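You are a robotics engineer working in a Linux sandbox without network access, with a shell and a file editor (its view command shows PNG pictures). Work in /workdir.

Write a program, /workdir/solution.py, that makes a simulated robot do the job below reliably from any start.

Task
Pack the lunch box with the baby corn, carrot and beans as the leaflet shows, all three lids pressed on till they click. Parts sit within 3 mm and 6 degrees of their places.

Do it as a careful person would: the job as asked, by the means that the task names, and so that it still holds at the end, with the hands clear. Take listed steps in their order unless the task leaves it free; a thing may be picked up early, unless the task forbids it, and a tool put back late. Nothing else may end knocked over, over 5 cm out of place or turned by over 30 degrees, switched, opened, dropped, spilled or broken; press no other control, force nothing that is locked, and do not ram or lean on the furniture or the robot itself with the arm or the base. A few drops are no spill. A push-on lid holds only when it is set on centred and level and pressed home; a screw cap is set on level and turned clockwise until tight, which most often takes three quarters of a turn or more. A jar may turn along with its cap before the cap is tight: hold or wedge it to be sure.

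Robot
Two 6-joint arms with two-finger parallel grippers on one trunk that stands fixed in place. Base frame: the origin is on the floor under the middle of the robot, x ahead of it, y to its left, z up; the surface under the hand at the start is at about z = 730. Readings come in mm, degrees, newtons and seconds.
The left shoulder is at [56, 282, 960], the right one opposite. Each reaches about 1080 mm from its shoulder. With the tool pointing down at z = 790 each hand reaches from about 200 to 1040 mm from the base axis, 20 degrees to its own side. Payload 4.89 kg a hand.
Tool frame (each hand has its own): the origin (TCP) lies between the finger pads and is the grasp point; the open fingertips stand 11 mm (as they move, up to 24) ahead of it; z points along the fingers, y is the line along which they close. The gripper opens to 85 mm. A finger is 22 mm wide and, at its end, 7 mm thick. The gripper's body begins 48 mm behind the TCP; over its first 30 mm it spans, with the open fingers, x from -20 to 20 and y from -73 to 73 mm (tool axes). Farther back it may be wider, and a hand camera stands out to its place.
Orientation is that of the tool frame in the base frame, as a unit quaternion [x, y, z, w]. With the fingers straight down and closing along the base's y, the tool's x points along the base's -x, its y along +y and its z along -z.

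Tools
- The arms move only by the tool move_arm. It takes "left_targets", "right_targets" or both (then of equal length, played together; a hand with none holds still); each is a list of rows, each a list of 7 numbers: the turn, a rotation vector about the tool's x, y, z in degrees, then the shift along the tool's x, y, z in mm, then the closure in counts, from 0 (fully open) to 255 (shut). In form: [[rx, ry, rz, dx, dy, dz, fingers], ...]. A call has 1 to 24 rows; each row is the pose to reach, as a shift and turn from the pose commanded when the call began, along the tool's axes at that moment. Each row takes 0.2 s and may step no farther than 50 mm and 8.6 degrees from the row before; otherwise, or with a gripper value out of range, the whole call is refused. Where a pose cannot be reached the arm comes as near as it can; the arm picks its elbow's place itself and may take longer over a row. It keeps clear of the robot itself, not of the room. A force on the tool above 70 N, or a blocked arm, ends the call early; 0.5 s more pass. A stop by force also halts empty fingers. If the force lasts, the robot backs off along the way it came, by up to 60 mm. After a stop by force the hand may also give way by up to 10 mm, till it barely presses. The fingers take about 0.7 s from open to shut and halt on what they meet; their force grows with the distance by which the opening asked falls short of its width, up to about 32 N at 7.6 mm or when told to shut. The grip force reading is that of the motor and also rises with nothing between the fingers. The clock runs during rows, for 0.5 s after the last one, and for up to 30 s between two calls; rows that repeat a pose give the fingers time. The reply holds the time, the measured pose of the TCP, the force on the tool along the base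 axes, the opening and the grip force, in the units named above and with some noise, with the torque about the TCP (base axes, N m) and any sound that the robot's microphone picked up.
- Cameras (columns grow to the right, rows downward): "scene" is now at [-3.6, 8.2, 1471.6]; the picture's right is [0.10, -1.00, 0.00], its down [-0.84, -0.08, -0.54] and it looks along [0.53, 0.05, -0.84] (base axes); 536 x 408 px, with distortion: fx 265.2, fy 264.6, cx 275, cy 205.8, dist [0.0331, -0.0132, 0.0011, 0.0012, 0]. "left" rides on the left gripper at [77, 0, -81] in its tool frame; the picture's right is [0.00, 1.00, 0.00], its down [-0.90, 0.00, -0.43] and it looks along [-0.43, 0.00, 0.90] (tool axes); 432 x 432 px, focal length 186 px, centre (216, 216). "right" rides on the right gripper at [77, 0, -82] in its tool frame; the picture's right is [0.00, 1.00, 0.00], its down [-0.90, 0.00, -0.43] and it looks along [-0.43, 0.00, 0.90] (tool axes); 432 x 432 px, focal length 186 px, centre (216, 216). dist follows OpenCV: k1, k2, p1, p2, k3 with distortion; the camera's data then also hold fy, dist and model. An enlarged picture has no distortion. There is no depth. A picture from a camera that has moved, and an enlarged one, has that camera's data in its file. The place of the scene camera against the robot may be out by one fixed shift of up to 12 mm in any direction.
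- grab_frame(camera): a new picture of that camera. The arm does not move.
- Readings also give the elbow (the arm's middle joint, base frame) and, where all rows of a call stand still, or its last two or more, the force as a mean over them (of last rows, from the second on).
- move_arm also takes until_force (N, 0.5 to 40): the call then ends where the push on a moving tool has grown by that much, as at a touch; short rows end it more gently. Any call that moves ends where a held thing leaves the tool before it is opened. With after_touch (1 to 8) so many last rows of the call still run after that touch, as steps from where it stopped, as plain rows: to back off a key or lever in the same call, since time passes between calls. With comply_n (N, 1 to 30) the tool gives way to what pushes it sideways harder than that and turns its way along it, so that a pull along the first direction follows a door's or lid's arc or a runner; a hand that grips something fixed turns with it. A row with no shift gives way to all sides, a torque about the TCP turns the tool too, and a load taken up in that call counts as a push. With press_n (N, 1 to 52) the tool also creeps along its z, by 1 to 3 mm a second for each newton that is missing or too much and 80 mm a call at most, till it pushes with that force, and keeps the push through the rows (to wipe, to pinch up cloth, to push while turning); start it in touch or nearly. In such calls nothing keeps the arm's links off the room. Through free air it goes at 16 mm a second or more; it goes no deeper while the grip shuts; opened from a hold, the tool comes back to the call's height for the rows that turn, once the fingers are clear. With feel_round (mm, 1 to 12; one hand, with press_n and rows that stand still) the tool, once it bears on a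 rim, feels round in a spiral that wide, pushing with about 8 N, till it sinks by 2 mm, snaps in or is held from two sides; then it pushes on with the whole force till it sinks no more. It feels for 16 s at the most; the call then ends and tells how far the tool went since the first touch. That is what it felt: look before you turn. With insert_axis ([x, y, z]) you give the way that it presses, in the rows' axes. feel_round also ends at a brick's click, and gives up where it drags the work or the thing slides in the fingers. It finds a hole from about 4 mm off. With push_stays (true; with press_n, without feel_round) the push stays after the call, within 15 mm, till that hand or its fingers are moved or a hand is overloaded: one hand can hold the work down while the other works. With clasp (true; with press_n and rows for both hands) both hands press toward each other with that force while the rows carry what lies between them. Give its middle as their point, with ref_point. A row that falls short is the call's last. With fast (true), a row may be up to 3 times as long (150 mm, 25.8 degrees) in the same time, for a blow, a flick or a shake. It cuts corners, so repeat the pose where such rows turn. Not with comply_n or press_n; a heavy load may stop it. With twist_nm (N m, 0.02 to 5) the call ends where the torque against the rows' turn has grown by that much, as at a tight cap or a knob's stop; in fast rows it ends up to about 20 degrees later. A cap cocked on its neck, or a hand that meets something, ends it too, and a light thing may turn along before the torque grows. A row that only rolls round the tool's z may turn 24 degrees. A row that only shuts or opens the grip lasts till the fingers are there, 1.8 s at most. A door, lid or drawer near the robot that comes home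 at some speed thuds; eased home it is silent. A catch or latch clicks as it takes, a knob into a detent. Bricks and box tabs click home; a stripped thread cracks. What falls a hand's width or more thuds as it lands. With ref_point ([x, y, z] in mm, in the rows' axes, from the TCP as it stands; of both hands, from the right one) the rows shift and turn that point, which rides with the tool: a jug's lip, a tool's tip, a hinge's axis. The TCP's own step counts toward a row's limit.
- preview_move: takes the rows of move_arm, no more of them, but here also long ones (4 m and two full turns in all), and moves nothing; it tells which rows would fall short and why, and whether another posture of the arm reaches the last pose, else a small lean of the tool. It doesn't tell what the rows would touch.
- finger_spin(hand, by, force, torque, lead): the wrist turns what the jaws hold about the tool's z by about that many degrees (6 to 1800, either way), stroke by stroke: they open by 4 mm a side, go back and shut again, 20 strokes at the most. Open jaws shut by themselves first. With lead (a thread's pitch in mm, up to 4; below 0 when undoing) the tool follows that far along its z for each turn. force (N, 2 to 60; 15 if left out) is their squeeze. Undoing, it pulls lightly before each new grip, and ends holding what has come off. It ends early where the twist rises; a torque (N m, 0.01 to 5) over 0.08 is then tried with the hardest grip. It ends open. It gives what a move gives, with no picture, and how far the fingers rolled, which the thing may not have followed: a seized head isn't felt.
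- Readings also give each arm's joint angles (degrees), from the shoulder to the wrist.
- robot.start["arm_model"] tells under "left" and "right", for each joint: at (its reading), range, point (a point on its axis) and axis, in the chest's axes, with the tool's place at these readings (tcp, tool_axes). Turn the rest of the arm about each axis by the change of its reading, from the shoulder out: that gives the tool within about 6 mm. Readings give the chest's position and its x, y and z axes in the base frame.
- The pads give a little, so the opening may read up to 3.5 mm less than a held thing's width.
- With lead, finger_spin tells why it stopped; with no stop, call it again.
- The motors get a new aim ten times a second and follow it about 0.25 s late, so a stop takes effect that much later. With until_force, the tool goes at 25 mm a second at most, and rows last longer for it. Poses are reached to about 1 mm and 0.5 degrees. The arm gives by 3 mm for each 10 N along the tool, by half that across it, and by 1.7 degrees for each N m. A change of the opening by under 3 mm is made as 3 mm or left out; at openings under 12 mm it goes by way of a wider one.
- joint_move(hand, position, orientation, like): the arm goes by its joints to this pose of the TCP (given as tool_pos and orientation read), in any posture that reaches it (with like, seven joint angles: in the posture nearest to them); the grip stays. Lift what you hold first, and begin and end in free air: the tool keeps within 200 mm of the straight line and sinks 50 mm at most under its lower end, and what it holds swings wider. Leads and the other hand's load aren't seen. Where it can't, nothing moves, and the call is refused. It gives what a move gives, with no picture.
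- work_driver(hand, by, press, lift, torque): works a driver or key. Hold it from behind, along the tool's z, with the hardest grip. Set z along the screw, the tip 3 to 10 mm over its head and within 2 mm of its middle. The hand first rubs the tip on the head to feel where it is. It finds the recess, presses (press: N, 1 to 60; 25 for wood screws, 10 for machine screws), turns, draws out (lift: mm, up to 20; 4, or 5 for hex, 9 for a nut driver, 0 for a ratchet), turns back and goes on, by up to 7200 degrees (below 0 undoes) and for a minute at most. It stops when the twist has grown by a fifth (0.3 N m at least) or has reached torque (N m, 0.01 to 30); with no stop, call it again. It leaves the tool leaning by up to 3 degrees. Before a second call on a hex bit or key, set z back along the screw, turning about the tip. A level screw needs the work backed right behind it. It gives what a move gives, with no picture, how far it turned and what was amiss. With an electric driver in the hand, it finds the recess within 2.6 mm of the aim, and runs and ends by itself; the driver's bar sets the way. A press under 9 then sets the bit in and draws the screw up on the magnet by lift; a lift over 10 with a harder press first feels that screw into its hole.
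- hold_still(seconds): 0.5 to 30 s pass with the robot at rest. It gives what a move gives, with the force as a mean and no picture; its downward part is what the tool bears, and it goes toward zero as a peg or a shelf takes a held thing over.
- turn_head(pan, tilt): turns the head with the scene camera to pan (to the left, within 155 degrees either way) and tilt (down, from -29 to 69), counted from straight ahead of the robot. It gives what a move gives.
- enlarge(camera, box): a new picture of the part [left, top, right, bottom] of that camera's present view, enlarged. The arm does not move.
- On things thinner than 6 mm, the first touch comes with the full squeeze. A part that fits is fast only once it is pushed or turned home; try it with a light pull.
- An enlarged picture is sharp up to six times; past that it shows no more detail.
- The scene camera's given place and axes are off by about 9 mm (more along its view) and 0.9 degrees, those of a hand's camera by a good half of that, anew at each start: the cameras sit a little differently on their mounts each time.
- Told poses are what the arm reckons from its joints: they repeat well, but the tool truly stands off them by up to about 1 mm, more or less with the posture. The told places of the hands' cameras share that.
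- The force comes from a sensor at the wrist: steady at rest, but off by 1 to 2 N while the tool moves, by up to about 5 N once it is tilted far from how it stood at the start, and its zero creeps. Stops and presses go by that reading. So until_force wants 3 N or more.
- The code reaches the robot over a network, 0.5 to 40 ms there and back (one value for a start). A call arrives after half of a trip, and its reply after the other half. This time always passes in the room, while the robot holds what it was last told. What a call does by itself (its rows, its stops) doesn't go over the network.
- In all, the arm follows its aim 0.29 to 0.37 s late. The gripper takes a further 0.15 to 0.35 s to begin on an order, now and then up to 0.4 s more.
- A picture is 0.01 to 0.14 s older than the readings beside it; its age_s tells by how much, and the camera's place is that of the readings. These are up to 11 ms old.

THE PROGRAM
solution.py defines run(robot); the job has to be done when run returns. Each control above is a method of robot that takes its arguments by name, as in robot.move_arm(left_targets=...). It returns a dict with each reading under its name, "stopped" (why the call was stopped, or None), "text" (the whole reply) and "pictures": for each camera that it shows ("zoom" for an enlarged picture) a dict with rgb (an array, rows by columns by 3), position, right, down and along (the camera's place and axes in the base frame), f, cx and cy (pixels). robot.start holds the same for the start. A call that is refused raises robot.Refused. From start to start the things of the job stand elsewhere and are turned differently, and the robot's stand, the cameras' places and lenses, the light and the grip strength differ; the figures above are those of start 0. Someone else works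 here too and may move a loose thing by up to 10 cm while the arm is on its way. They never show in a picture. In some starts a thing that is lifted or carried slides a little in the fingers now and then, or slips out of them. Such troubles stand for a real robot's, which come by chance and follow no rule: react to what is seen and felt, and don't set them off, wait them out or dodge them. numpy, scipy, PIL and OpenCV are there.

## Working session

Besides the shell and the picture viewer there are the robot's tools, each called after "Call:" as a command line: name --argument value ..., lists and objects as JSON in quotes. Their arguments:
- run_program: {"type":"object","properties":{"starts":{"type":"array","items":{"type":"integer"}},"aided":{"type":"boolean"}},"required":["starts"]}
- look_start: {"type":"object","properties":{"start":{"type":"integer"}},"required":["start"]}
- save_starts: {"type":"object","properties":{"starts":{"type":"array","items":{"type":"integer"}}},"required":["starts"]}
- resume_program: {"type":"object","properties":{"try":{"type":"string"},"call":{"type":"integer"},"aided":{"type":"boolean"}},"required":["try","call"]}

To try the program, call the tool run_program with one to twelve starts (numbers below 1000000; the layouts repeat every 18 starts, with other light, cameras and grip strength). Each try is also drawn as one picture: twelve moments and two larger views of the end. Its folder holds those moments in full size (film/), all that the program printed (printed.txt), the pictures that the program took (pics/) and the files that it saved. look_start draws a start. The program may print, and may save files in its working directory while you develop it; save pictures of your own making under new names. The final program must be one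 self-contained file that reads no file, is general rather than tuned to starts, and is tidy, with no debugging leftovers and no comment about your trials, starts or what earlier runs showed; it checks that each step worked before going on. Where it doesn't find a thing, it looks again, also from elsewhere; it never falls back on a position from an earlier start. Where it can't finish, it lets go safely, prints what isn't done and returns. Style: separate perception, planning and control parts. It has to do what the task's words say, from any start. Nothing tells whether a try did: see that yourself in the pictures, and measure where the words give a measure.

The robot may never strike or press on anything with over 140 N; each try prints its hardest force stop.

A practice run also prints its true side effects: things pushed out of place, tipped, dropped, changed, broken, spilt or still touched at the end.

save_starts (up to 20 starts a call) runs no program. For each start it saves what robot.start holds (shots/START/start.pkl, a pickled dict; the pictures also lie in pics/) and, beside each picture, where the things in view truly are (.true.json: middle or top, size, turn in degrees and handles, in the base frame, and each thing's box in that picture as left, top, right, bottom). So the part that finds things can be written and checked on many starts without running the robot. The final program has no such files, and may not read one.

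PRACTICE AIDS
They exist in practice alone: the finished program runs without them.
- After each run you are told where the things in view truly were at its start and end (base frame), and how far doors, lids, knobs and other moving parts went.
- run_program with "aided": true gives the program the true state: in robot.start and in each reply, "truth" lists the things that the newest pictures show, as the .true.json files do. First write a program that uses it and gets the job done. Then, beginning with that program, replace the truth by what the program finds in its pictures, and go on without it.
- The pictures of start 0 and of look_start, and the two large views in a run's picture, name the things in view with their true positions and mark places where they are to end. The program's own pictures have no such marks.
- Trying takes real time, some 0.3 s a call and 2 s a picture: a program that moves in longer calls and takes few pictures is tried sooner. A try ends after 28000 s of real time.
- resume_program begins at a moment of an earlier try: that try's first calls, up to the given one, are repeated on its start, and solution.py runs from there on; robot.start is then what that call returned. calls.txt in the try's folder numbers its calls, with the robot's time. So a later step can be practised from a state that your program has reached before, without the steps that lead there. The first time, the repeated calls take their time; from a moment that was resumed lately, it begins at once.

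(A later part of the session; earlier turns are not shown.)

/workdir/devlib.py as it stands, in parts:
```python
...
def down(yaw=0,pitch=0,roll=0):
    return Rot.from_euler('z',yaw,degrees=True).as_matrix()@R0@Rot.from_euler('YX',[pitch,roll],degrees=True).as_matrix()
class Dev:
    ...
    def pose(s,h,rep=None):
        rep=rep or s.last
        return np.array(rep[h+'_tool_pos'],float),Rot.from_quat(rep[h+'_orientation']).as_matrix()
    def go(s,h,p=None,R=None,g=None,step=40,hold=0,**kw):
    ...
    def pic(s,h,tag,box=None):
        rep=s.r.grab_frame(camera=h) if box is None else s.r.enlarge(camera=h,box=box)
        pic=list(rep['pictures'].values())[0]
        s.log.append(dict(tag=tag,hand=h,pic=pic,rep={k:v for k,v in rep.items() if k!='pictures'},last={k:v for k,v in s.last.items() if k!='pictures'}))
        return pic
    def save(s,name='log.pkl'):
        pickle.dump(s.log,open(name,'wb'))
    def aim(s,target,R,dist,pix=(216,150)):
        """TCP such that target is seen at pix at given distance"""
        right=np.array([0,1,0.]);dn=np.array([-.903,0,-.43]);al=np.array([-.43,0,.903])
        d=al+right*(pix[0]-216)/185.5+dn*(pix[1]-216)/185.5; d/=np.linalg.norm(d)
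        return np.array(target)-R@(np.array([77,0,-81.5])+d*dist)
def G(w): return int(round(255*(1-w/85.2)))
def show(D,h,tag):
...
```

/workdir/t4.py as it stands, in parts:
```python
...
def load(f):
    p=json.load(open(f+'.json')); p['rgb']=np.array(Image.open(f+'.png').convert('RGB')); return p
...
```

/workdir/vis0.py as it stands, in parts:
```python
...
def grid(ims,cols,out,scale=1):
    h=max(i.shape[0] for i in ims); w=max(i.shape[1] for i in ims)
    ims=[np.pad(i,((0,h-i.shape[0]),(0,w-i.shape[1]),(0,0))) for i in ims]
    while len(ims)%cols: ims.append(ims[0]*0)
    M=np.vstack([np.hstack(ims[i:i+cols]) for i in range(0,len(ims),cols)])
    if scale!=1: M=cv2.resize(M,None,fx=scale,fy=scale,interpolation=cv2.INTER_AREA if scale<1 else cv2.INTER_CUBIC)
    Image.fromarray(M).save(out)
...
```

Call:
run_program --starts '[4]' --aided true

```text
start 4: the program crashed; ended at 13 s after 8 calls; force stops 0; side effects: lb divider0 is still touched; picture: runs/011_start4/film.png
truly, at the start (base frame, mm): divider middle [547.0, 55.0, 757.0], turned 0.0 degrees; divider middle [547.0, -95.0, 757.0], turned 0.0 degrees; baby corn cob middle [537.0, 362.0, 749.0], turned 106.0 degrees; carrot baton middle [604.0, 278.0, 748.0], turned -98.0 degrees; trimmed bean middle [430.0, 394.0, 744.0], turned 96.0 degrees; baby corn cob middle [352.0, 213.0, 749.0], turned 59.0 degrees; carrot baton middle [553.0, 199.0, 748.0], turned -118.0 degrees; trimmed bean middle [630.0, 381.0, 735.0], turned -88.0 degrees; baby corn cob middle [289.0, -46.0, 749.0], turned 82.0 degrees; carrot baton middle [636.0, 135.0, 744.0], turned -116.0 degrees; trimmed bean middle [331.0, 349.0, 747.0], turned -29.0 degrees; sauce pot middle [329.0, -138.0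, 753.0], turned -84.0 degrees; short chopstick middle [315.0, -295.0, 754.0], turned -90.0 degrees; short chopstick middle [355.0, -295.0, 754.0], turned -90.0 degrees; sauce pot lid middle [403.0, -270.0, 748.0], turned -90.0 degrees; lunch box lid middle [588.0, -378.0, 752.0], turned -113.0 degrees
truly, at the end (base frame, mm): divider middle [424.0, 21.0, 810.0], turned -90.0 degrees; divider middle [547.0, -95.0, 757.0], turned 0.0 degrees; baby corn cob middle [537.0, 362.0, 749.0], turned 106.0 degrees; carrot baton middle [604.0, 278.0, 748.0], turned -98.0 degrees; trimmed bean middle [430.0, 394.0, 744.0], turned 96.0 degrees; baby corn cob middle [352.0, 213.0, 749.0], turned 59.0 degrees; carrot baton middle [553.0, 199.0, 748.0], turned -118.0 degrees; trimmed bean middle [630.0, 381.0, 735.0], turned -88.0 degrees; baby corn cob middle [289.0, -46.0, 749.0], turned 82.0 degrees; carrot baton middle [636.0, 135.0, 744.0], turned -116.0 degrees; trimmed bean middle [331.0, 349.0, 747.0], turned -29.0 degrees; sauce pot middle [329.0, -138.0, 753.0], turned -84.0 degrees; short chopstick middle [315.0, -295.0, 754.0], turned -90.0 degrees; short chopstick middle [355.0, -295.0, 754.0], turned -90.0 degrees; sauce pot lid middle [403.0, -270.0, 748.0], turned -90.0 degrees; lunch box lid middle [588.0, -378.0, 752.0], turned -113.0 degrees
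Traceback (most recent call last):
  File "solution.py", line 80, in run
    take([547,55],786,20); D.go(h,[423,20,838],down(0)); b=box()
                                                           ~~~^^
  File "solution.py", line 66, in box
    D.pic(h,'t'); return np.array([t for t in D.log[-1]['rep']['truth'] if t['name']=='lunch box'][0]['centre'][:2])
                                  ~~~~~~~~~~~~~~~~~~~~~~~~~~~~~~~~~~~~~~~~~~~~~~~~~~~~~~~~~~~~~~~~^^^
IndexError: list index out of range
```

```bash
cd /workdir; sed -E 's/\.0\b//g; s/None \[\]//' runs/011_start4/printed.txt | cut -c1-330 | head -28; python3 -c "
from vis0 import *
L=pickle.load(open('runs/011_start4/log.pkl','rb'))
U=[e['pic']['rgb'] for e in L if e['tag']=='under']
grid([U[i] for i in (1,4,6,8,11,12,14,17)],4,'tmp/b.png',.85)
"
```

```text
Traceback (most recent call last):
  File "solution.py", line 80, in run
    take([547,55],786,20); D.go(h,[423,20,838],down(0)); b=box()
                                                           ~~~^^
  File "solution.py", line 66, in box
    D.pic(h,'t'); return np.array([t for t in D.log[-1]['rep']['truth'] if t['name']=='lunch box'][0]['centre'][:2])
                                  ~~~~~~~~~~~~~~~~~~~~~~~~~~~~~~~~~~~~~~~~~~~~~~~~~~~~~~~~~~~~~~~~^^^
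IndexError: list index out of rangeTraceback (most recent call last):
  File "<string>", line 3, in <module>
    L=pickle.load(open('runs/011_start4/log.pkl','rb'))
                  ~~~~^^^^^^^^^^^^^^^^^^^^^^^^^^^^^^^^
FileNotFoundError: [Errno 2] No such file or directory: 'runs/011_start4/log.pkl'
```

View /workdir/tmp/b.png

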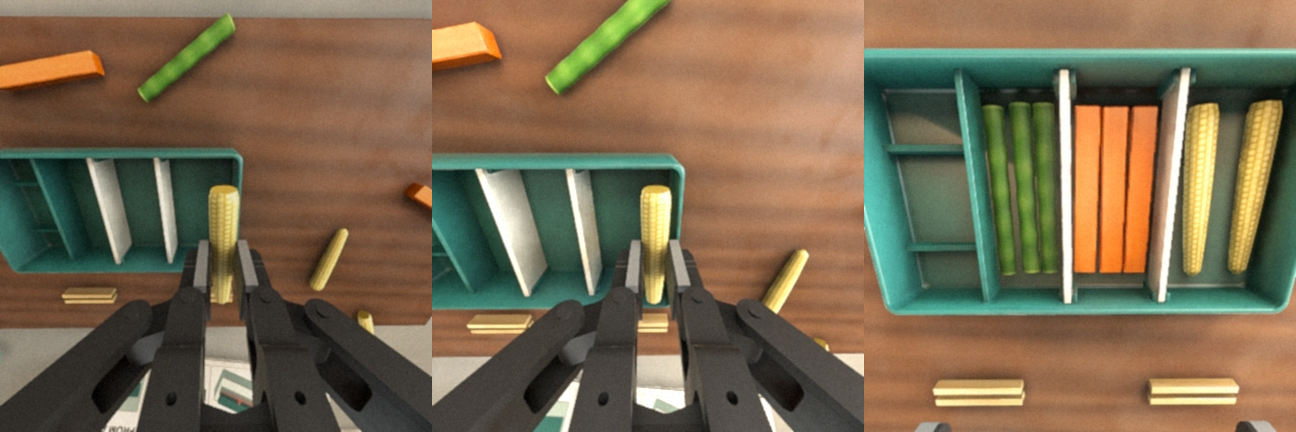

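```bash
cd /workdir && ls -la && cat devlib.py
```

```text
total 120
drwxr-xr-x  7 agent agent 4096 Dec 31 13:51 .
drwxr-xr-x 22 root  root  4096 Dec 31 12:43 ..
-rw-r--r--  1 agent agent 3453 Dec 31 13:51 devlib.py
-rw-r--r--  1 agent agent 1009 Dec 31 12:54 exp1.py
-rw-r--r--  1 agent agent  854 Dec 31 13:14 exp2.py
-rw-r--r--  1 agent agent 2323 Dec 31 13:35 exp3.py
-rw-r--r--  1 agent agent 2469 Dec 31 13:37 exp4.py
-rw-r--r--  1 agent agent 3114 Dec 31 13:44 exp5.py
-rw-r--r--  1 agent agent 2660 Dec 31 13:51 exp6.py
-rw-r--r--  1 agent agent  740 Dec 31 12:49 mont.py
drwxr-xr-x  2 agent agent 4096 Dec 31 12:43 pics
drwxr-xr-x 12 agent agent 4096 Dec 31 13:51 runs
drwxr-xr-x 20 agent agent 4096 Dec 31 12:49 shots
-rw-r--r--  1 agent agent 6113 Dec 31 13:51 solution.py
drwxr-xr-x  3 agent agent 4096 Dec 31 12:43 start0
-rw-r--r--  1 agent agent  679 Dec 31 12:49 t1.py
-rw-r--r--  1 agent agent 2431 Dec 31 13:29 t10.py
-rw-r--r--  1 agent agent  705 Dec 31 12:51 t2.py
-rw-r--r--  1 agent agent 1039 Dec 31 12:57 t3.py
-rw-r--r--  1 agent agent  838 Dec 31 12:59 t4.py
-rw-r--r--  1 agent agent  550 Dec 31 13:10 t5.py
-rw-r--r--  1 agent agent  256 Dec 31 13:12 t6.py
-rw-r--r--  1 agent agent 1594 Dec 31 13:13 t7.py
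-rw-r--r--  1 agent agent 1693 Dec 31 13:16 t8.py
-rw-r--r--  1 agent agent 1962 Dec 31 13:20 t9.py
drwxr-xr-x  2 agent agent 4096 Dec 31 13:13 tmp
-rw-r--r--  1 agent agent 4375 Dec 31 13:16 vis0.py
import numpy as np, pickle, os
from scipy.spatial.transform import Rotation as Rot, Slerp
R0=np.diag([-1.,1,-1])
def down(yaw=0,pitch=0,roll=0):
    return Rot.from_euler('z',yaw,degrees=True).as_matrix()@R0@Rot.from_euler('YX',[pitch,roll],degrees=True).as_matrix()
class Dev:
    def __init__(s,robot):
        s.r=robot; s.last=robot.start; s.log=[]
        s.cmd={h:s.pose(h) for h in ('left','right')}
        s.g={'left':0,'right':0}
    def pose(s,h,rep=None):
        rep=rep or s.last
        return np.array(rep[h+'_tool_pos'],float),Rot.from_quat(rep[h+'_orientation']).as_matrix()
    def go(s,h,p=None,R=None,g=None,step=40,hold=0,**kw):
        if p is not None and kw.pop('sync',True):
            R=s.cmd[h][1] if R is None else R; s.cmd[h]=s.pose(h)
        p0,Ra=s.cmd[h]
        p=p0 if p is None else np.array(p,float); R=Ra if R is None else R
        if g is not None: s.g[h]=g
        rv=Rot.from_matrix(Ra.T@R).as_rotvec(degrees=True)
        n=int(max(1,np.ceil(np.linalg.norm(p-p0)/step),np.ceil(np.linalg.norm(rv)/8)))
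        P=[(p0+(p-p0)*k/n,Ra@Rot.from_rotvec(rv*k/n,degrees=True).as_matrix()) for k in range(1,n+1)]
        P+=[P[-1]]*hold
        while P:
            ch,P=P[:24],P[24:]
            pc,Rc=s.cmd[h]
            rows=[[*map(float,Rot.from_matrix(Rc.T@b).as_rotvec(degrees=True)),*map(float,Rc.T@(a-pc)),s.g[h]] for a,b in ch]
            s.last=s.r.move_arm(**{h+'_targets':rows},**kw)
            s.cmd[h]=ch[-1]
            if s.last['stopped'] or 'out of reach' in s.last['text']:
                if 'row\'s line' in (s.last['stopped'] or ''): s.cmd[h]=(np.r_[ch[-1][0][:2],s.pose(h)[0][2]],ch[-1][1]); s.last['stopped']='touch'; break
                print('STOP',s.last['stopped'],[l for l in s.last['text'].split('\n') if 'reach' in l]); s.cmd[h]=s.pose(h); break
        return s.last
    def err(s,h):
        p,R=s.pose(h); pc,Rc=s.cmd[h]
        return np.round(p-pc,2),np.round(Rot.from_matrix(R@Rc.T).as_rotvec(degrees=True),2)
    def pic(s,h,tag,box=None):
        rep=s.r.grab_frame(camera=h) if box is None else s.r.enlarge(camera=h,box=box)
        pic=list(rep['pictures'].values())[0]
        s.log.append(dict(tag=tag,hand=h,pic=pic,rep={k:v for k,v in rep.items() if k!='pictures'},last={k:v for k,v in s.last.items() if k!='pictures'}))
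        return pic
    def save(s,name='log.pkl'):
        pickle.dump(s.log,open(name,'wb'))
    def aim(s,target,R,dist,pix=(216,150)):
        """TCP such that target is seen at pix at given distance"""
        right=np.array([0,1,0.]);dn=np.array([-.903,0,-.43]);al=np.array([-.43,0,.903])
        d=al+right*(pix[0]-216)/185.5+dn*(pix[1]-216)/185.5; d/=np.linalg.norm(d)
        return np.array(target)-R@(np.array([77,0,-81.5])+d*dist)
def G(w): return int(round(255*(1-w/85.2)))
def show(D,h,tag):
    l=D.last; ex=[x for x in l['text'].split('\n') if not x.startswith(('left_','right_','chest','head','clock','stopped')) and 'allow' not in x]
    print(tag,l['clock'],l[h+'_tool_pos'],'F',l[h+'_ft_force'],'w',l[h+'_gripper_width'],l[h+'_gripper_force'],l['stopped'],ex)
def settle(D,h,p,R,n=3,tol=.15):
    for i in range(n):
        pm,Rm=D.pose(h); e=np.array(p)-pm; dR=R@Rm.T
        if np.abs(e).max()<tol and np.degrees(Rot.from_matrix(dR).magnitude())<.15: break
        D.go(h,D.cmd[h][0]+e,dR@D.cmd[h][1])
        print('   settle',np.round(D.pose(h)[0]-p,2),np.round(Rot.from_matrix(D.pose(h)[1]@R.T).as_rotvec(degrees=True),2))
```

```bash
cd /workdir && cat vis0.py && cat t3.py && cat exp6.py
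```

```text
import numpy as np, cv2, pickle
from scipy.spatial.transform import Rotation as Rot
from scipy.optimize import least_squares
from scipy import ndimage as ndi
def rv(v): return Rot.from_rotvec(v,degrees=True).as_matrix()
class View:
    def __init__(s,pic,corr=None):
        s.rgb=pic['rgb']; s.img=s.rgb.astype(np.float32)
        A=np.array([pic['right'],pic['down'],pic['along']]).T
        u,_,v=np.linalg.svd(A); s.R0=u@v; s.p0=np.array(pic['position'],float)
        s.f0=pic['f']; s.c=np.array([pic['cx'],pic['cy']])-.5
        s.set(np.zeros(6) if corr is None else corr)
    def set(s,corr,extra=0,fs=1):
        s.R=s.R0@rv(corr[3:6]); s.p=s.p0+s.R0@corr[:3]+extra; s.f=s.f0*fs
    def proj(s,X):
        q=(np.asarray(X)-s.p)@s.R
        return q[...,:2]/q[...,2:]*s.f+s.c
    def ray(s,uv):
        uv=np.asarray(uv,float); d=np.concatenate([(uv-s.c)/s.f,np.ones(uv.shape[:-1]+(1,))],-1)@s.R.T
        return d
    def onz(s,uv,z):
        d=s.ray(uv); return s.p+d*((z-s.p[2])/d[...,2:])
    def sample(s,uv):
        sh=uv.shape[:-1]; m=uv.reshape(-1,sh[-1],2).astype(np.float32)
        return cv2.remap(s.img,m[...,0],m[...,1],cv2.INTER_LINEAR,borderMode=cv2.BORDER_REPLICATE).reshape(*sh,3)
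    def ortho(s,o,ex,ey,xr,yr,res):
        a=np.arange(xr[0],xr[1],res)+res/2; b=np.arange(yr[0],yr[1],res)+res/2
        X=np.array(o)+a[None,:,None]*np.array(ex)+b[:,None,None]*np.array(ey)
        uv=s.proj(X).astype(np.float32)
        return cv2.remap(s.rgb,uv[...,0],uv[...,1],cv2.INTER_CUBIC)
def rrect(a,b,r,z,n=5):
    P=[]
    for k,(sx,sy) in enumerate([(1,1),(-1,1),(-1,-1),(1,-1)]):
        t=np.radians(90*k+np.linspace(0,90,n))
        P.append(np.c_[sx*(a-r)+r*np.cos(t),sy*(b-r)+r*np.sin(t),np.full(n,z)])
    return np.vstack(P)
def teal(c): return (c[...,1]-c[...,0])/(c[...,1]+c[...,0]+20)
def outline_pts(v,X,score,reach,gap=4):
    uv=v.proj(X); idx=cv2.convexHull(uv.astype(np.float32),returnPoints=False)[:,0]
    I,J=idx,np.roll(idx,-1); L=np.linalg.norm(uv[J]-uv[I],axis=1); cum=np.r_[0,np.cumsum(L)]
    d=np.arange(gap/2,cum[-1],gap); k=np.searchsorted(cum,d)-1; t=(d-cum[k])/L[k]
    I,J=I[k],J[k]; P=uv[I]+(uv[J]-uv[I])*t[:,None]; T=(uv[J]-uv[I])/L[k][:,None]; N=np.c_[T[:,1],-T[:,0]]
    N*=np.sign(((P-uv.mean(0))*N).sum(1))[:,None]
    h,w=v.rgb.shape[:2]; ok=(P>3).all(1)&(P<[w-4,h-4]).all(1)
    I,J,t,P,N,T=I[ok],J[ok],t[ok],P[ok],N[ok],T[ok]
    o=np.arange(-reach-3,reach+3.01,.5)
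    C=sum(v.sample(P[:,None]+N[:,None]*o[None,:,None]+T[:,None]*q) for q in(-1,0,1))/3
    S=score(C); G=-ndi.gaussian_filter1d(S,2,axis=1,order=1)
    m=G[:,6:-6].argmax(1)+6; r=np.arange(len(m))
    W=C[r[:,None],m[:,None]+np.arange(-5,6)]
    ch=W-W.mean(2,keepdims=True)*.9
    a,b=ch[:,0],ch[:,-1]; al=((ch-b[:,None])*(a-b)[:,None]).sum(2)/(((a-b)**2).sum(1)[:,None]+1e-6)
    off=o[m]+(np.clip(al,0,1).sum(1)-5.5)*.5
    ok=G[r,m]>.012
    return I[ok],J[ok],t[ok],(P+N*off[:,None])[ok],N[ok]
def resid(v,X,m):
    I,J,t,Q,N=m; uv=v.proj(X); return ((uv[I]+(uv[J]-uv[I])*t[:,None]-Q)*N).sum(1)
from PIL import Image
def grid(ims,cols,out,scale=1):
    h=max(i.shape[0] for i in ims); w=max(i.shape[1] for i in ims)
    ims=[np.pad(i,((0,h-i.shape[0]),(0,w-i.shape[1]),(0,0))) for i in ims]
    while len(ims)%cols: ims.append(ims[0]*0)
    M=np.vstack([np.hstack(ims[i:i+cols]) for i in range(0,len(ims),cols)])
    if scale!=1: M=cv2.resize(M,None,fx=scale,fy=scale,interpolation=cv2.INTER_AREA if scale<1 else cv2.INTER_CUBIC)
    Image.fromarray(M).save(out)
RC=np.array([[0,1,0],[-.9026,0,-.4305],[-.4305,0,.9026]]).T
def view0(e):
    v=View(e['pic']); d=v.p0-v.R0@RC.T@np.array([77,0,-81.5])-np.array(e['last']['right_tool_pos'])
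    v.set(np.array([-1.732, 1.418, -1.244, -0.246, -0.101, 0.178]),-.717*d); return v
def og(v,o,ex,ey,xr,yr,res,step=5,gain=1.0):
    im=np.clip(v.ortho(o,ex,ey,xr,yr,res)*gain,0,255).astype(np.uint8)
    for a in range(int(np.ceil(xr[0]/step))*step,int(xr[1]),step):
        for b in range(int(np.ceil(yr[0]/step))*step,int(yr[1]),step):
            u,w=int(round((a-xr[0])/res)),int(round((b-yr[0])/res))
            im[max(w-1,0):w+1,max(u-1,0):u+1]=(255,0,255) if (a%10==0 and b%10==0) else (255,255,0)
            if a%10==0 and b<yr[0]+step: cv2.putText(im,str(a),(u-8,12),0,.4,(255,255,255))
            if b%10==0 and a<xr[0]+step: cv2.putText(im,str(b),(0,w+4),0,.4,(255,255,255))
    return im
from vis0 import *
L=pickle.load(open('runs/005_start0/log.pkl','rb'))[:13]
V=[View(e['pic']) for e in L]
Rc=np.array([[0,1,0],[-.9026,0,-.4305],[-.4305,0,.9026]]).T
dl=[v.p0-v.R0@Rc.T@np.array([77,0,-81.5])-np.array(e['last']['right_tool_pos']) for v,e in zip(V,L)]
print(np.round(dl,2))
def model(x):
    X=np.vstack([rrect(x[10],x[11],x[13],0),rrect(x[10],x[11],x[13],x[12]-.7),rrect(x[10]-.7,x[11]-.7,x[13]-.7,x[12])])
    return X@rv([0,0,x[9]]).T+x[6:9]
for free in ([],[14],[15]):
  x=np.array([0,0,0,0,0,0,482,-20,742,0,53,103,45,5,0,1.])
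  fr=list(range(14))+free
  for reach in (20,10,4,3,3):
    for v,d in zip(V,dl): v.set(x[:6],d*x[14],x[15])
    M=[outline_pts(v,model(x),teal,reach) for v in V]
    def f(y):
        z=x.copy(); z[fr]=y; X=model(z); out=[]
        for v,m,d in zip(V,M,dl): v.set(z[:6],d*z[14],z[15]); out.append(resid(v,X,m))
        return np.concatenate(out)
    r=least_squares(f,x[fr],loss='soft_l1',f_scale=reach/10); x[fr]=r.x
  print(np.round(x,3).tolist(),r.fun.std(),np.median(abs(r.fun)),r.cost)
def run(robot):
    D=Dev(robot); h='right'
    def truth(name,near=(473,-20)):
        D.pic(h,'t'); A=D.log[-1]['rep']['truth']; T=[t for t in A if t['name']==name]
        if not T: return None
        t=min(T,key=lambda t:np.linalg.norm(np.array(t['centre'][:2])-near)); print('   T',name,t['centre'],t['yaw'],t['tilt'],[(t['centre'],t['yaw']) for t in A if t['name']=='lunch box']); return t
    def box():
        D.pic(h,'t'); return np.array([t for t in D.log[-1]['rep']['truth'] if t['name']=='lunch box'][0]['centre'][:2])
    def under():
        p0=D.pose(h)[0]; R=down(90,0,-60); D.go(h,[600,-80,1000],down(0)); D.go(h,[600,-80,1000],down(0,0,-70)); p,R=D.pose(h); c=p+R[:,2]*25
        for Rl in (down(-90,-80),down(-60,-80)):
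            D.go('left',D.aim(c,Rl,200),Rl,hold=2); D.pic('left','under',[116,50,316,250]); D.pic('left','under',[180,114,252,186]); D.pic('left','under',[266,114,338,186])
        D.go('left',[450,350,1050],down(-45)); D.go(h,[600,-80,1000],down(0)); D.go(h,p0,down(90))
    def feel(tag,p,z0,z1,name,F):
        D.go(h,[*p,z0]); D.go(h,[*p,z1],step=1.5,until_force=4); show(D,h,tag+' touch'); truth(name)
        D.go(h,hold=3,press_n=F,feel_round=3); show(D,h,tag+' feel'); truth(name); D.go(h,hold=2); show(D,h,'after')
    def leave(w):
        D.go(h,g=G(w)); show(D,h,'open'); D.go(h,D.cmd[h][0]+[0,0,60],sync=False); show(D,h,'up60')
    def take(p,z,w,R=down(90)):
        D.go(h,[*p,850],R,g=G(w)); D.go(h,[*p,z+15]); D.go(h,[*p,z],step=4,until_force=5); D.go(h,g=255); D.go(h,[*p,850])
    D.go('left',[450,450,1050])
    take([547,55],786,20); D.go(h,[423,20,838],down(0)); b=box()
    feel('div',b+[1.5,41.5],835,785,'divider',8); feel('div',D.pose(h)[0][:2],D.pose(h)[0][2]+1,785,'divider',8); leave(12)
    take([329,-138],774,55); D.go(h,[423,-98,840]); b=box(); D.go(h,[*(b+[0,-78]),826]); D.go(h,[*(b+[0,-78]),775],step=3,until_force=4); show(D,h,'pot'); leave(46); t=truth('sauce pot')
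    take([403,-270],770,55); under(); D.go(h,[423,-98,840]); feel('plid',np.array(t['centre'][:2])+[2,0],818,788,'sauce pot lid',45); leave(46); truth('sauce pot lid')
    take([588,-378],776,45,down(67)); under(); D.go(h,[423,-20,850],down(90)); b=box(); feel('lid',b+[2,1.5],826,810,'lunch box lid',45); leave(40); truth('lunch box lid')
    take([456,-295],768,50); under(); D.go(h,[423,-20,850],down(90)); b=box(); feel('cover',b+[1.5,1.5],833,810,'chopstick cover',30); leave(46); print(truth('chopstick cover'))
    D.go(h,g=255); b=box(); D.go(h,[*b,845]); D.go(h,[*b,820],step=2,until_force=5); show(D,h,'top'); D.go(h,hold=8,press_n=48); show(D,h,'press'); leave(0); truth('chopstick cover')
    D.save()
```

View /workdir/start0/pics/000_scene.png

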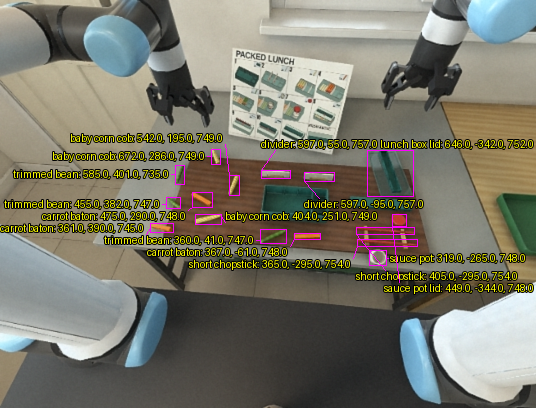

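```bash
cd /workdir && cat t2.py && python3 t2.py | head -80; ls shots/4 shots/4/pics
```

```text
import json,pickle
ab={'divider':'D','baby corn cob':'corn','carrot baton':'car','trimmed bean':'bean','sauce pot':'pot','short chopstick':'ch','sauce pot lid':'plid','lunch box lid':'LID'}
for s in range(18):
    T={}
    for c in ('scene','left','right'):
        for t in json.load(open(f'shots/{s}/pics/000_{c}.true.json'))['things']:
            T[(t['name'],tuple(t['centre']))]=t
    print(s,len(T),'; '.join(f"{ab.get(t['name'],t['name'])} {int(t['centre'][0])},{int(t['centre'][1])},{int(t['centre'][2])} y{int(t['yaw'])}"+(f" t{t['tilt']}" if t['tilt']>1 else '') for k,t in sorted(T.items())))
    if s==0: sizes=set()
    sizes|={(t['name'],tuple(t['size'])) for t in T.values()}
print(sizes)
0 16 corn 404,251,749 y-67; corn 542,195,749 y171; corn 672,286,749 y27; car 361,390,745 y76 t15; car 367,-61,748 y-82; car 475,290,748 y63; D 597,-95,757 y0; D 597,55,757 y0; LID 646,-342,752 y7; pot 319,-265,748 y-138 t24; plid 449,-344,748 y179; ch 365,-295,754 y-90; ch 405,-295,754 y-90; bean 360,41,747 y-57; bean 455,382,747 y-128 t21; bean 585,401,735 y0 t180
1 16 corn 627,147,749 y69; corn 723,-33,749 y54; corn 727,203,748 y-138 t23; car 400,-96,748 y44; car 410,42,748 y-40; car 733,304,745 y133 t18; D 647,-145,757 y0; D 647,5,757 y0; LID 663,-345,752 y-90; pot 707,-190,753 y43; plid 503,-320,748 y-90; ch 415,-345,754 y-90; ch 455,-345,754 y-90; bean 366,197,735 y-104 t90; bean 435,232,747 y112; bean 583,347,743 y-105 t13
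2 16 corn 551,137,749 y-149; corn 642,231,749 y56; corn 697,7,737 y79 t44; car 343,-81,748 y-68; car 534,285,747 y-111 t17; car 632,125,748 y-70; D 597,-195,757 y0; D 597,-45,757 y0; LID 613,-395,752 y-90; pot 339,-217,753 y109; plid 453,-370,748 y-90; ch 365,-395,754 y-90; ch 405,-395,754 y-90; bean 377,207,747 y12; bean 434,148,747 y-35; bean 440,259,747 y2
3 16 corn 646,176,749 y-144; corn 735,405,749 y-122; corn 843,415,743 y39 t18; car 487,92,748 y89; car 541,232,748 y-103; car 776,311,748 y-144; D 747,-45,757 y0; D 747,105,757 y0; LID 792,-319,752 y68; pot 490,4,753 y0; plid 603,-220,748 y-90; ch 515,-245,754 y-90; ch 555,-245,754 y-90; bean 512,310,747 y32; bean 522,415,747 y156; bean 608,445,744 y102 t13
4 16 corn 289,-46,749 y82; corn 352,213,749 y59; corn 537,362,749 y106; car 553,199,748 y-118; car 604,278,748 y-98; car 636,135,744 y-116 t21; D 547,-95,757 y0; D 547,55,757 y0; LID 588,-378,752 y-113; pot 329,-138,753 y-84; plid 403,-270,748 y-90; ch 315,-295,754 y-90; ch 355,-295,754 y-90; bean 331,349,747 y-29; bean 430,394,744 y96 t13; bean 630,381,735 y-88
5 16 corn 512,390,737 y4 t90; corn 523,282,749 y81; corn 809,243,749 y85; car 476,73,745 y-72 t31; car 652,369,748 y-46; car 756,395,745 y-112 t13; D 747,-95,757 y0; D 747,55,757 y0; LID 765,-341,752 y-83; pot 513,-115,753 y-47; plid 603,-270,748 y-90; ch 515,-295,754 y-90; ch 555,-295,754 y-90; bean 602,141,747 y-169; bean 748,237,747 y-121; bean 794,-17,747 y-45
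6 16 corn 647,24,749 y123; corn 656,-100,749 y73; corn 701,161,737 y-124 t90; car 411,107,748 y86; car 480,111,748 y82; car 497,332,748 y103 t18; D 597,-145,757 y0; D 597,5,757 y0; LID 600,-397,752 y85; pot 372,-165,753 y88; plid 453,-320,748 y-90; ch 365,-345,754 y-90; ch 405,-345,754 y-90; bean 320,28,735 y86 t42; bean 346,159,747 y-44; bean 601,325,747 y-17
7 16 corn 309,147,749 y-160; corn 586,146,749 y-3; corn 604,18,749 y-134; car 288,-8,748 y-83; car 444,358,748 y99; car 633,378,736 y131; D 547,-95,757 y0; D 547,55,757 y0; LID 563,-295,752 y-90; pot 285,-134,753 y53; plid 403,-270,748 y-90; ch 315,-295,754 y-90; ch 355,-295,754 y-90; bean 304,410,735 y-151 t42; bean 509,356,747 y-35; bean 548,196,747 y-170
8 16 corn 477,280,749 y16; corn 677,235,749 y152; corn 724,414,737 y160 t90; car 446,363,748 y16; car 668,25,748 y-85; car 780,283,746 y169 t16; D 697,-95,757 y0; D 697,55,757 y0; LID 713,-295,752 y-90; pot 436,-46,753 y-180; plid 553,-270,748 y-90; ch 465,-295,754 y-90; ch 505,-295,754 y-90; bean 449,77,747 y-37; bean 536,206,747 y13; bean 624,337,747 y-79
9 16 corn 451,263,749 y159; corn 627,22,749 y-98; corn 681,401,746 y-22 t21; car 458,363,748 y-11; car 632,311,748 y-136; car 680,142,746 y10 t15; D 597,5,757 y0; D 597,155,757 y0; LID 613,-195,752 y-90; pot 453,-85,753 y-90; plid 453,-170,748 y-90; ch 365,-195,754 y-90; ch 405,-195,754 y-90; bean 314,352,735 y-70 t138; bean 390,-34,747 y-87; bean 409,522,735 y-3 t42
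10 16 corn 359,209,749 y-6; corn 403,449,749 y-95; corn 558,389,749 y172; car 342,478,748 y56; car 616,490,745 y-134 t17; car 682,373,746 y165 t15; D 597,5,757 y0; D 597,155,757 y0; LID 607,-244,752 y92; pot 339,65,753 y-15; plid 453,-170,748 y-90; ch 365,-195,754 y-90; ch 405,-195,754 y-90; bean 402,313,747 y138; bean 491,482,747 y57 t20; bean 662,190,747 y-140
11 16 corn 527,405,749 y175; corn 717,446,737 y-165; corn 764,278,749 y26; car 474,195,748 y136; car 559,442,736 y4; car 655,252,748 y-120; D 697,-45,757 y0; D 697,105,757 y0; LID 713,-245,752 y-90; pot 790,36,748 y99 t22; plid 548,-267,748 y79; ch 465,-245,754 y-90; ch 505,-245,754 y-90; bean 413,298,735 y107 t180; bean 438,10,747 y28; bean 714,327,747 y-176
12 16 corn 676,454,743 y103 t15; corn 730,356,749 y-79; corn 767,478,737 y150 t90; car 468,412,736 y80; car 551,446,736 y3; car 559,224,748 y37; D 747,-45,757 y0; D 747,105,757 y0; LID 776,-311,752 y-92; pot 508,-5,753 y-15; plid 601,-313,748 y5; ch 515,-245,754 y-90; ch 555,-245,754 y-90; bean 563,342,747 y112; bean 796,216,747 y-7; bean 812,157,747 y-11
13 16 corn 509,250,749 y94; corn 582,168,749 y-171; corn 614,426,749 y15; car 408,128,748 y-162; car 410,448,743 y-35 t16; car 512,351,748 y83; D 647,-45,757 y0; D 647,105,757 y0; LID 664,-222,752 y-86; pot 402,-65,753 y-28; plid 503,-220,748 y-90; ch 415,-245,754 y-90; ch 455,-245,754 y-90; bean 369,220,735 y102; bean 441,350,747 y40; bean 601,50,747 y-97
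14 16 corn 578,218,749 y81; corn 709,197,749 y18; corn 799,-35,737 y79 t179; car 458,36,748 y75; car 518,258,748 y131; car 752,127,748 y-141; D 697,-145,757 y0; D 697,5,757 y0; LID 713,-345,752 y-90; pot 754,-186,753 y-36; plid 553,-320,748 y-90; ch 465,-345,754 y-90; ch 505,-345,754 y-90; bean 464,-61,747 y37; bean 522,349,743 y112 t12; bean 579,130,747 y-14
15 16 corn 659,447,737 y-178; corn 724,376,749 y-175; corn 741,345,749 y180; car 514,423,748 y36; car 609,287,748 y-97; car 747,68,748 y46; D 697,-45,757 y0; D 697,105,757 y0; LID 713,-245,752 y-90; pot 462,-55,753 y-52; plid 553,-220,748 y-90; ch 465,-245,754 y-90; ch 505,-245,754 y-90; bean 413,94,735 y98; bean 438,252,747 y-148; bean 635,175,747 y165
16 16 corn 566,146,749 y-103; corn 663,195,749 y123; corn 735,355,745 y18 t19; car 409,104,748 y-14; car 410,8,748 y-141; car 495,379,748 y30; D 647,-95,757 y0; D 647,55,757 y0; LID 674,-383,752 y72; pot 401,-91,753 y76; plid 503,-270,748 y-90; ch 415,-295,754 y-90; ch 455,-295,754 y-90; bean 539,303,747 y119; bean 644,278,747 y-5; bean 648,397,743 y72 t13
17 16 corn 744,224,749 y-172; corn 785,-31,749 y86; corn 883,164,737 y-89 t90; car 468,80,736 y93; car 616,145,748 y161; car 777,88,748 y96; D 747,-145,757 y0; D 747,5,757 y0; LID 780,-443,751 y-95 t4; pot 469,-121,748 y-151 t25; plid 603,-320,748 y-90; ch 515,-345,754 y-90; ch 555,-345,754 y-90; bean 512,86,747 y108; bean 532,214,747 y-174; bean 563,346,743 y59 t14
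{('carrot baton', (78.0, 12.0, 12.0)), ('trimmed bean', (80.0, 11.0, 10.0)), ('short chopstick', (170.0, 7.0, 7.0)), ('divider', (4.0, 99.0, 31.0)), ('sauce pot lid', (41.0, 41.0, 12.0)), ('lunch box lid', (206.0, 106.0, 21.0)), ('sauce pot', (41.0, 41.0, 23.0)), ('baby corn cob', (82.0, 15.0, 14.0))}
shots/4:
pics
start.pkl

shots/4/pics:
000_left.json
000_left.png
000_left.true.json
000_right.json
000_right.png
000_right.true.json
000_scene.json
000_scene.png
000_scene.true.json
```

```bash
cd /workdir && cat > exp6.py <<'EOF'
def run(robot):
    D=Dev(robot); h='right'
    sc=robot.start['pictures']['scene']
    def look(name,near):
        out=[]
        for cam in ('scene','right'):
            if cam=='scene':
                q=np.array([*near,780.])-sc['position']; u=sc['cx']+sc['f']*q@sc['right']/(q@sc['along']); v=sc['cy']+sc['f']*q@sc['down']/(q@sc['along'])
                rep=robot.enlarge(camera='scene',box=[int(u-40),int(v-22),int(u+40),int(v+22)])
            else: rep=robot.enlarge(camera='right',box=[100,150,330,380])
            out=[t for t in rep['truth'] if t['name']==name]
            if out: return min(out,key=lambda t:np.linalg.norm(np.array(t['centre'][:2])-near))
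        print('no',name,[t['name'] for t in rep['truth']])
    def truth(name,near=(423,-20)):
        t=look(name,near)
        if t: print('   T',name,t['centre'],t['yaw'],t['tilt'])
        return t
    def box(): return np.array(truth('lunch box')['centre'][:2])
    def under():
        p0=D.pose(h)[0]; R=down(90,0,-60); D.go(h,[600,-80,1000],down(0)); D.go(h,[600,-80,1000],down(0,0,-70)); p,R=D.pose(h); c=p+R[:,2]*25
        for Rl in (down(-90,-80),down(-60,-80)):
            D.go('left',D.aim(c,Rl,200),Rl,hold=2); D.pic('left','under',[116,50,316,250]); D.pic('left','under',[180,114,252,186]); D.pic('left','under',[266,114,338,186])
        D.go('left',[450,350,1050],down(-45)); D.go(h,[600,-80,1000],down(0)); D.go(h,p0,down(90)); D.save()
    def feel(tag,p,z0,z1,name,F):
        D.go(h,[*p,z0]); D.go(h,[*p,z1],step=1.5,until_force=4); show(D,h,tag+' touch'); truth(name,p)
        D.go(h,hold=3,press_n=F,feel_round=3); show(D,h,tag+' feel'); truth(name,p); box(); D.go(h,hold=2); show(D,h,'after')
    def leave(w):
        D.go(h,g=G(w)); show(D,h,'open'); D.go(h,D.cmd[h][0]+[0,0,60],sync=False); show(D,h,'up60')
    def take(p,z,w,R=down(90)):
        D.go(h,[*p,850],R,g=G(w)); D.go(h,[*p,z+15]); D.go(h,[*p,z],step=4,until_force=5); D.go(h,g=255); D.go(h,[*p,850])
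    D.go('left',[450,450,1050])
    take([547,55],786,20); D.go(h,[423,20,838],down(0)); b=box()
    feel('div',b+[1.5,41.5],835,785,'divider',8); feel('div',D.pose(h)[0][:2],D.pose(h)[0][2]+1,785,'divider',8); leave(12)
    take([329,-138],774,55); D.go(h,[423,-98,840]); b=box(); D.go(h,[*(b+[0,-78]),826]); D.pic(h,'pot'); D.pic(h,'pot',[116,180,316,380]); D.go(h,[*(b+[0,-78]),775],step=3,until_force=4); show(D,h,'pot'); leave(46); t=truth('sauce pot',(423,-98))
    take([403,-270],770,55); under(); D.go(h,[423,-98,840]); feel('plid',np.array(t['centre'][:2])+[2,0],818,788,'sauce pot lid',45); leave(46); truth('sauce pot lid',(423,-98))
    take([588,-378],776,45,down(67)); under(); D.go(h,[423,-20,850],down(90)); b=box(); feel('lid',b+[2,1.5],826,810,'lunch box lid',45); leave(40); truth('lunch box lid')
    take([456,-295],768,50); under(); D.go(h,[423,-20,850],down(90)); b=box(); feel('cover',b+[1.5,1.5],833,810,'chopstick cover',30); leave(46); print(truth('chopstick cover'))
    D.go(h,g=255); b=box(); D.go(h,[*b,850]); D.go(h,[*b,820],step=2,until_force=5); show(D,h,'top'); D.go(h,hold=8,press_n=48); show(D,h,'press'); leave(0); truth('chopstick cover')
    D.save()
EOF
cat devlib.py exp6.py > solution.py
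```

```text
(no output)
```

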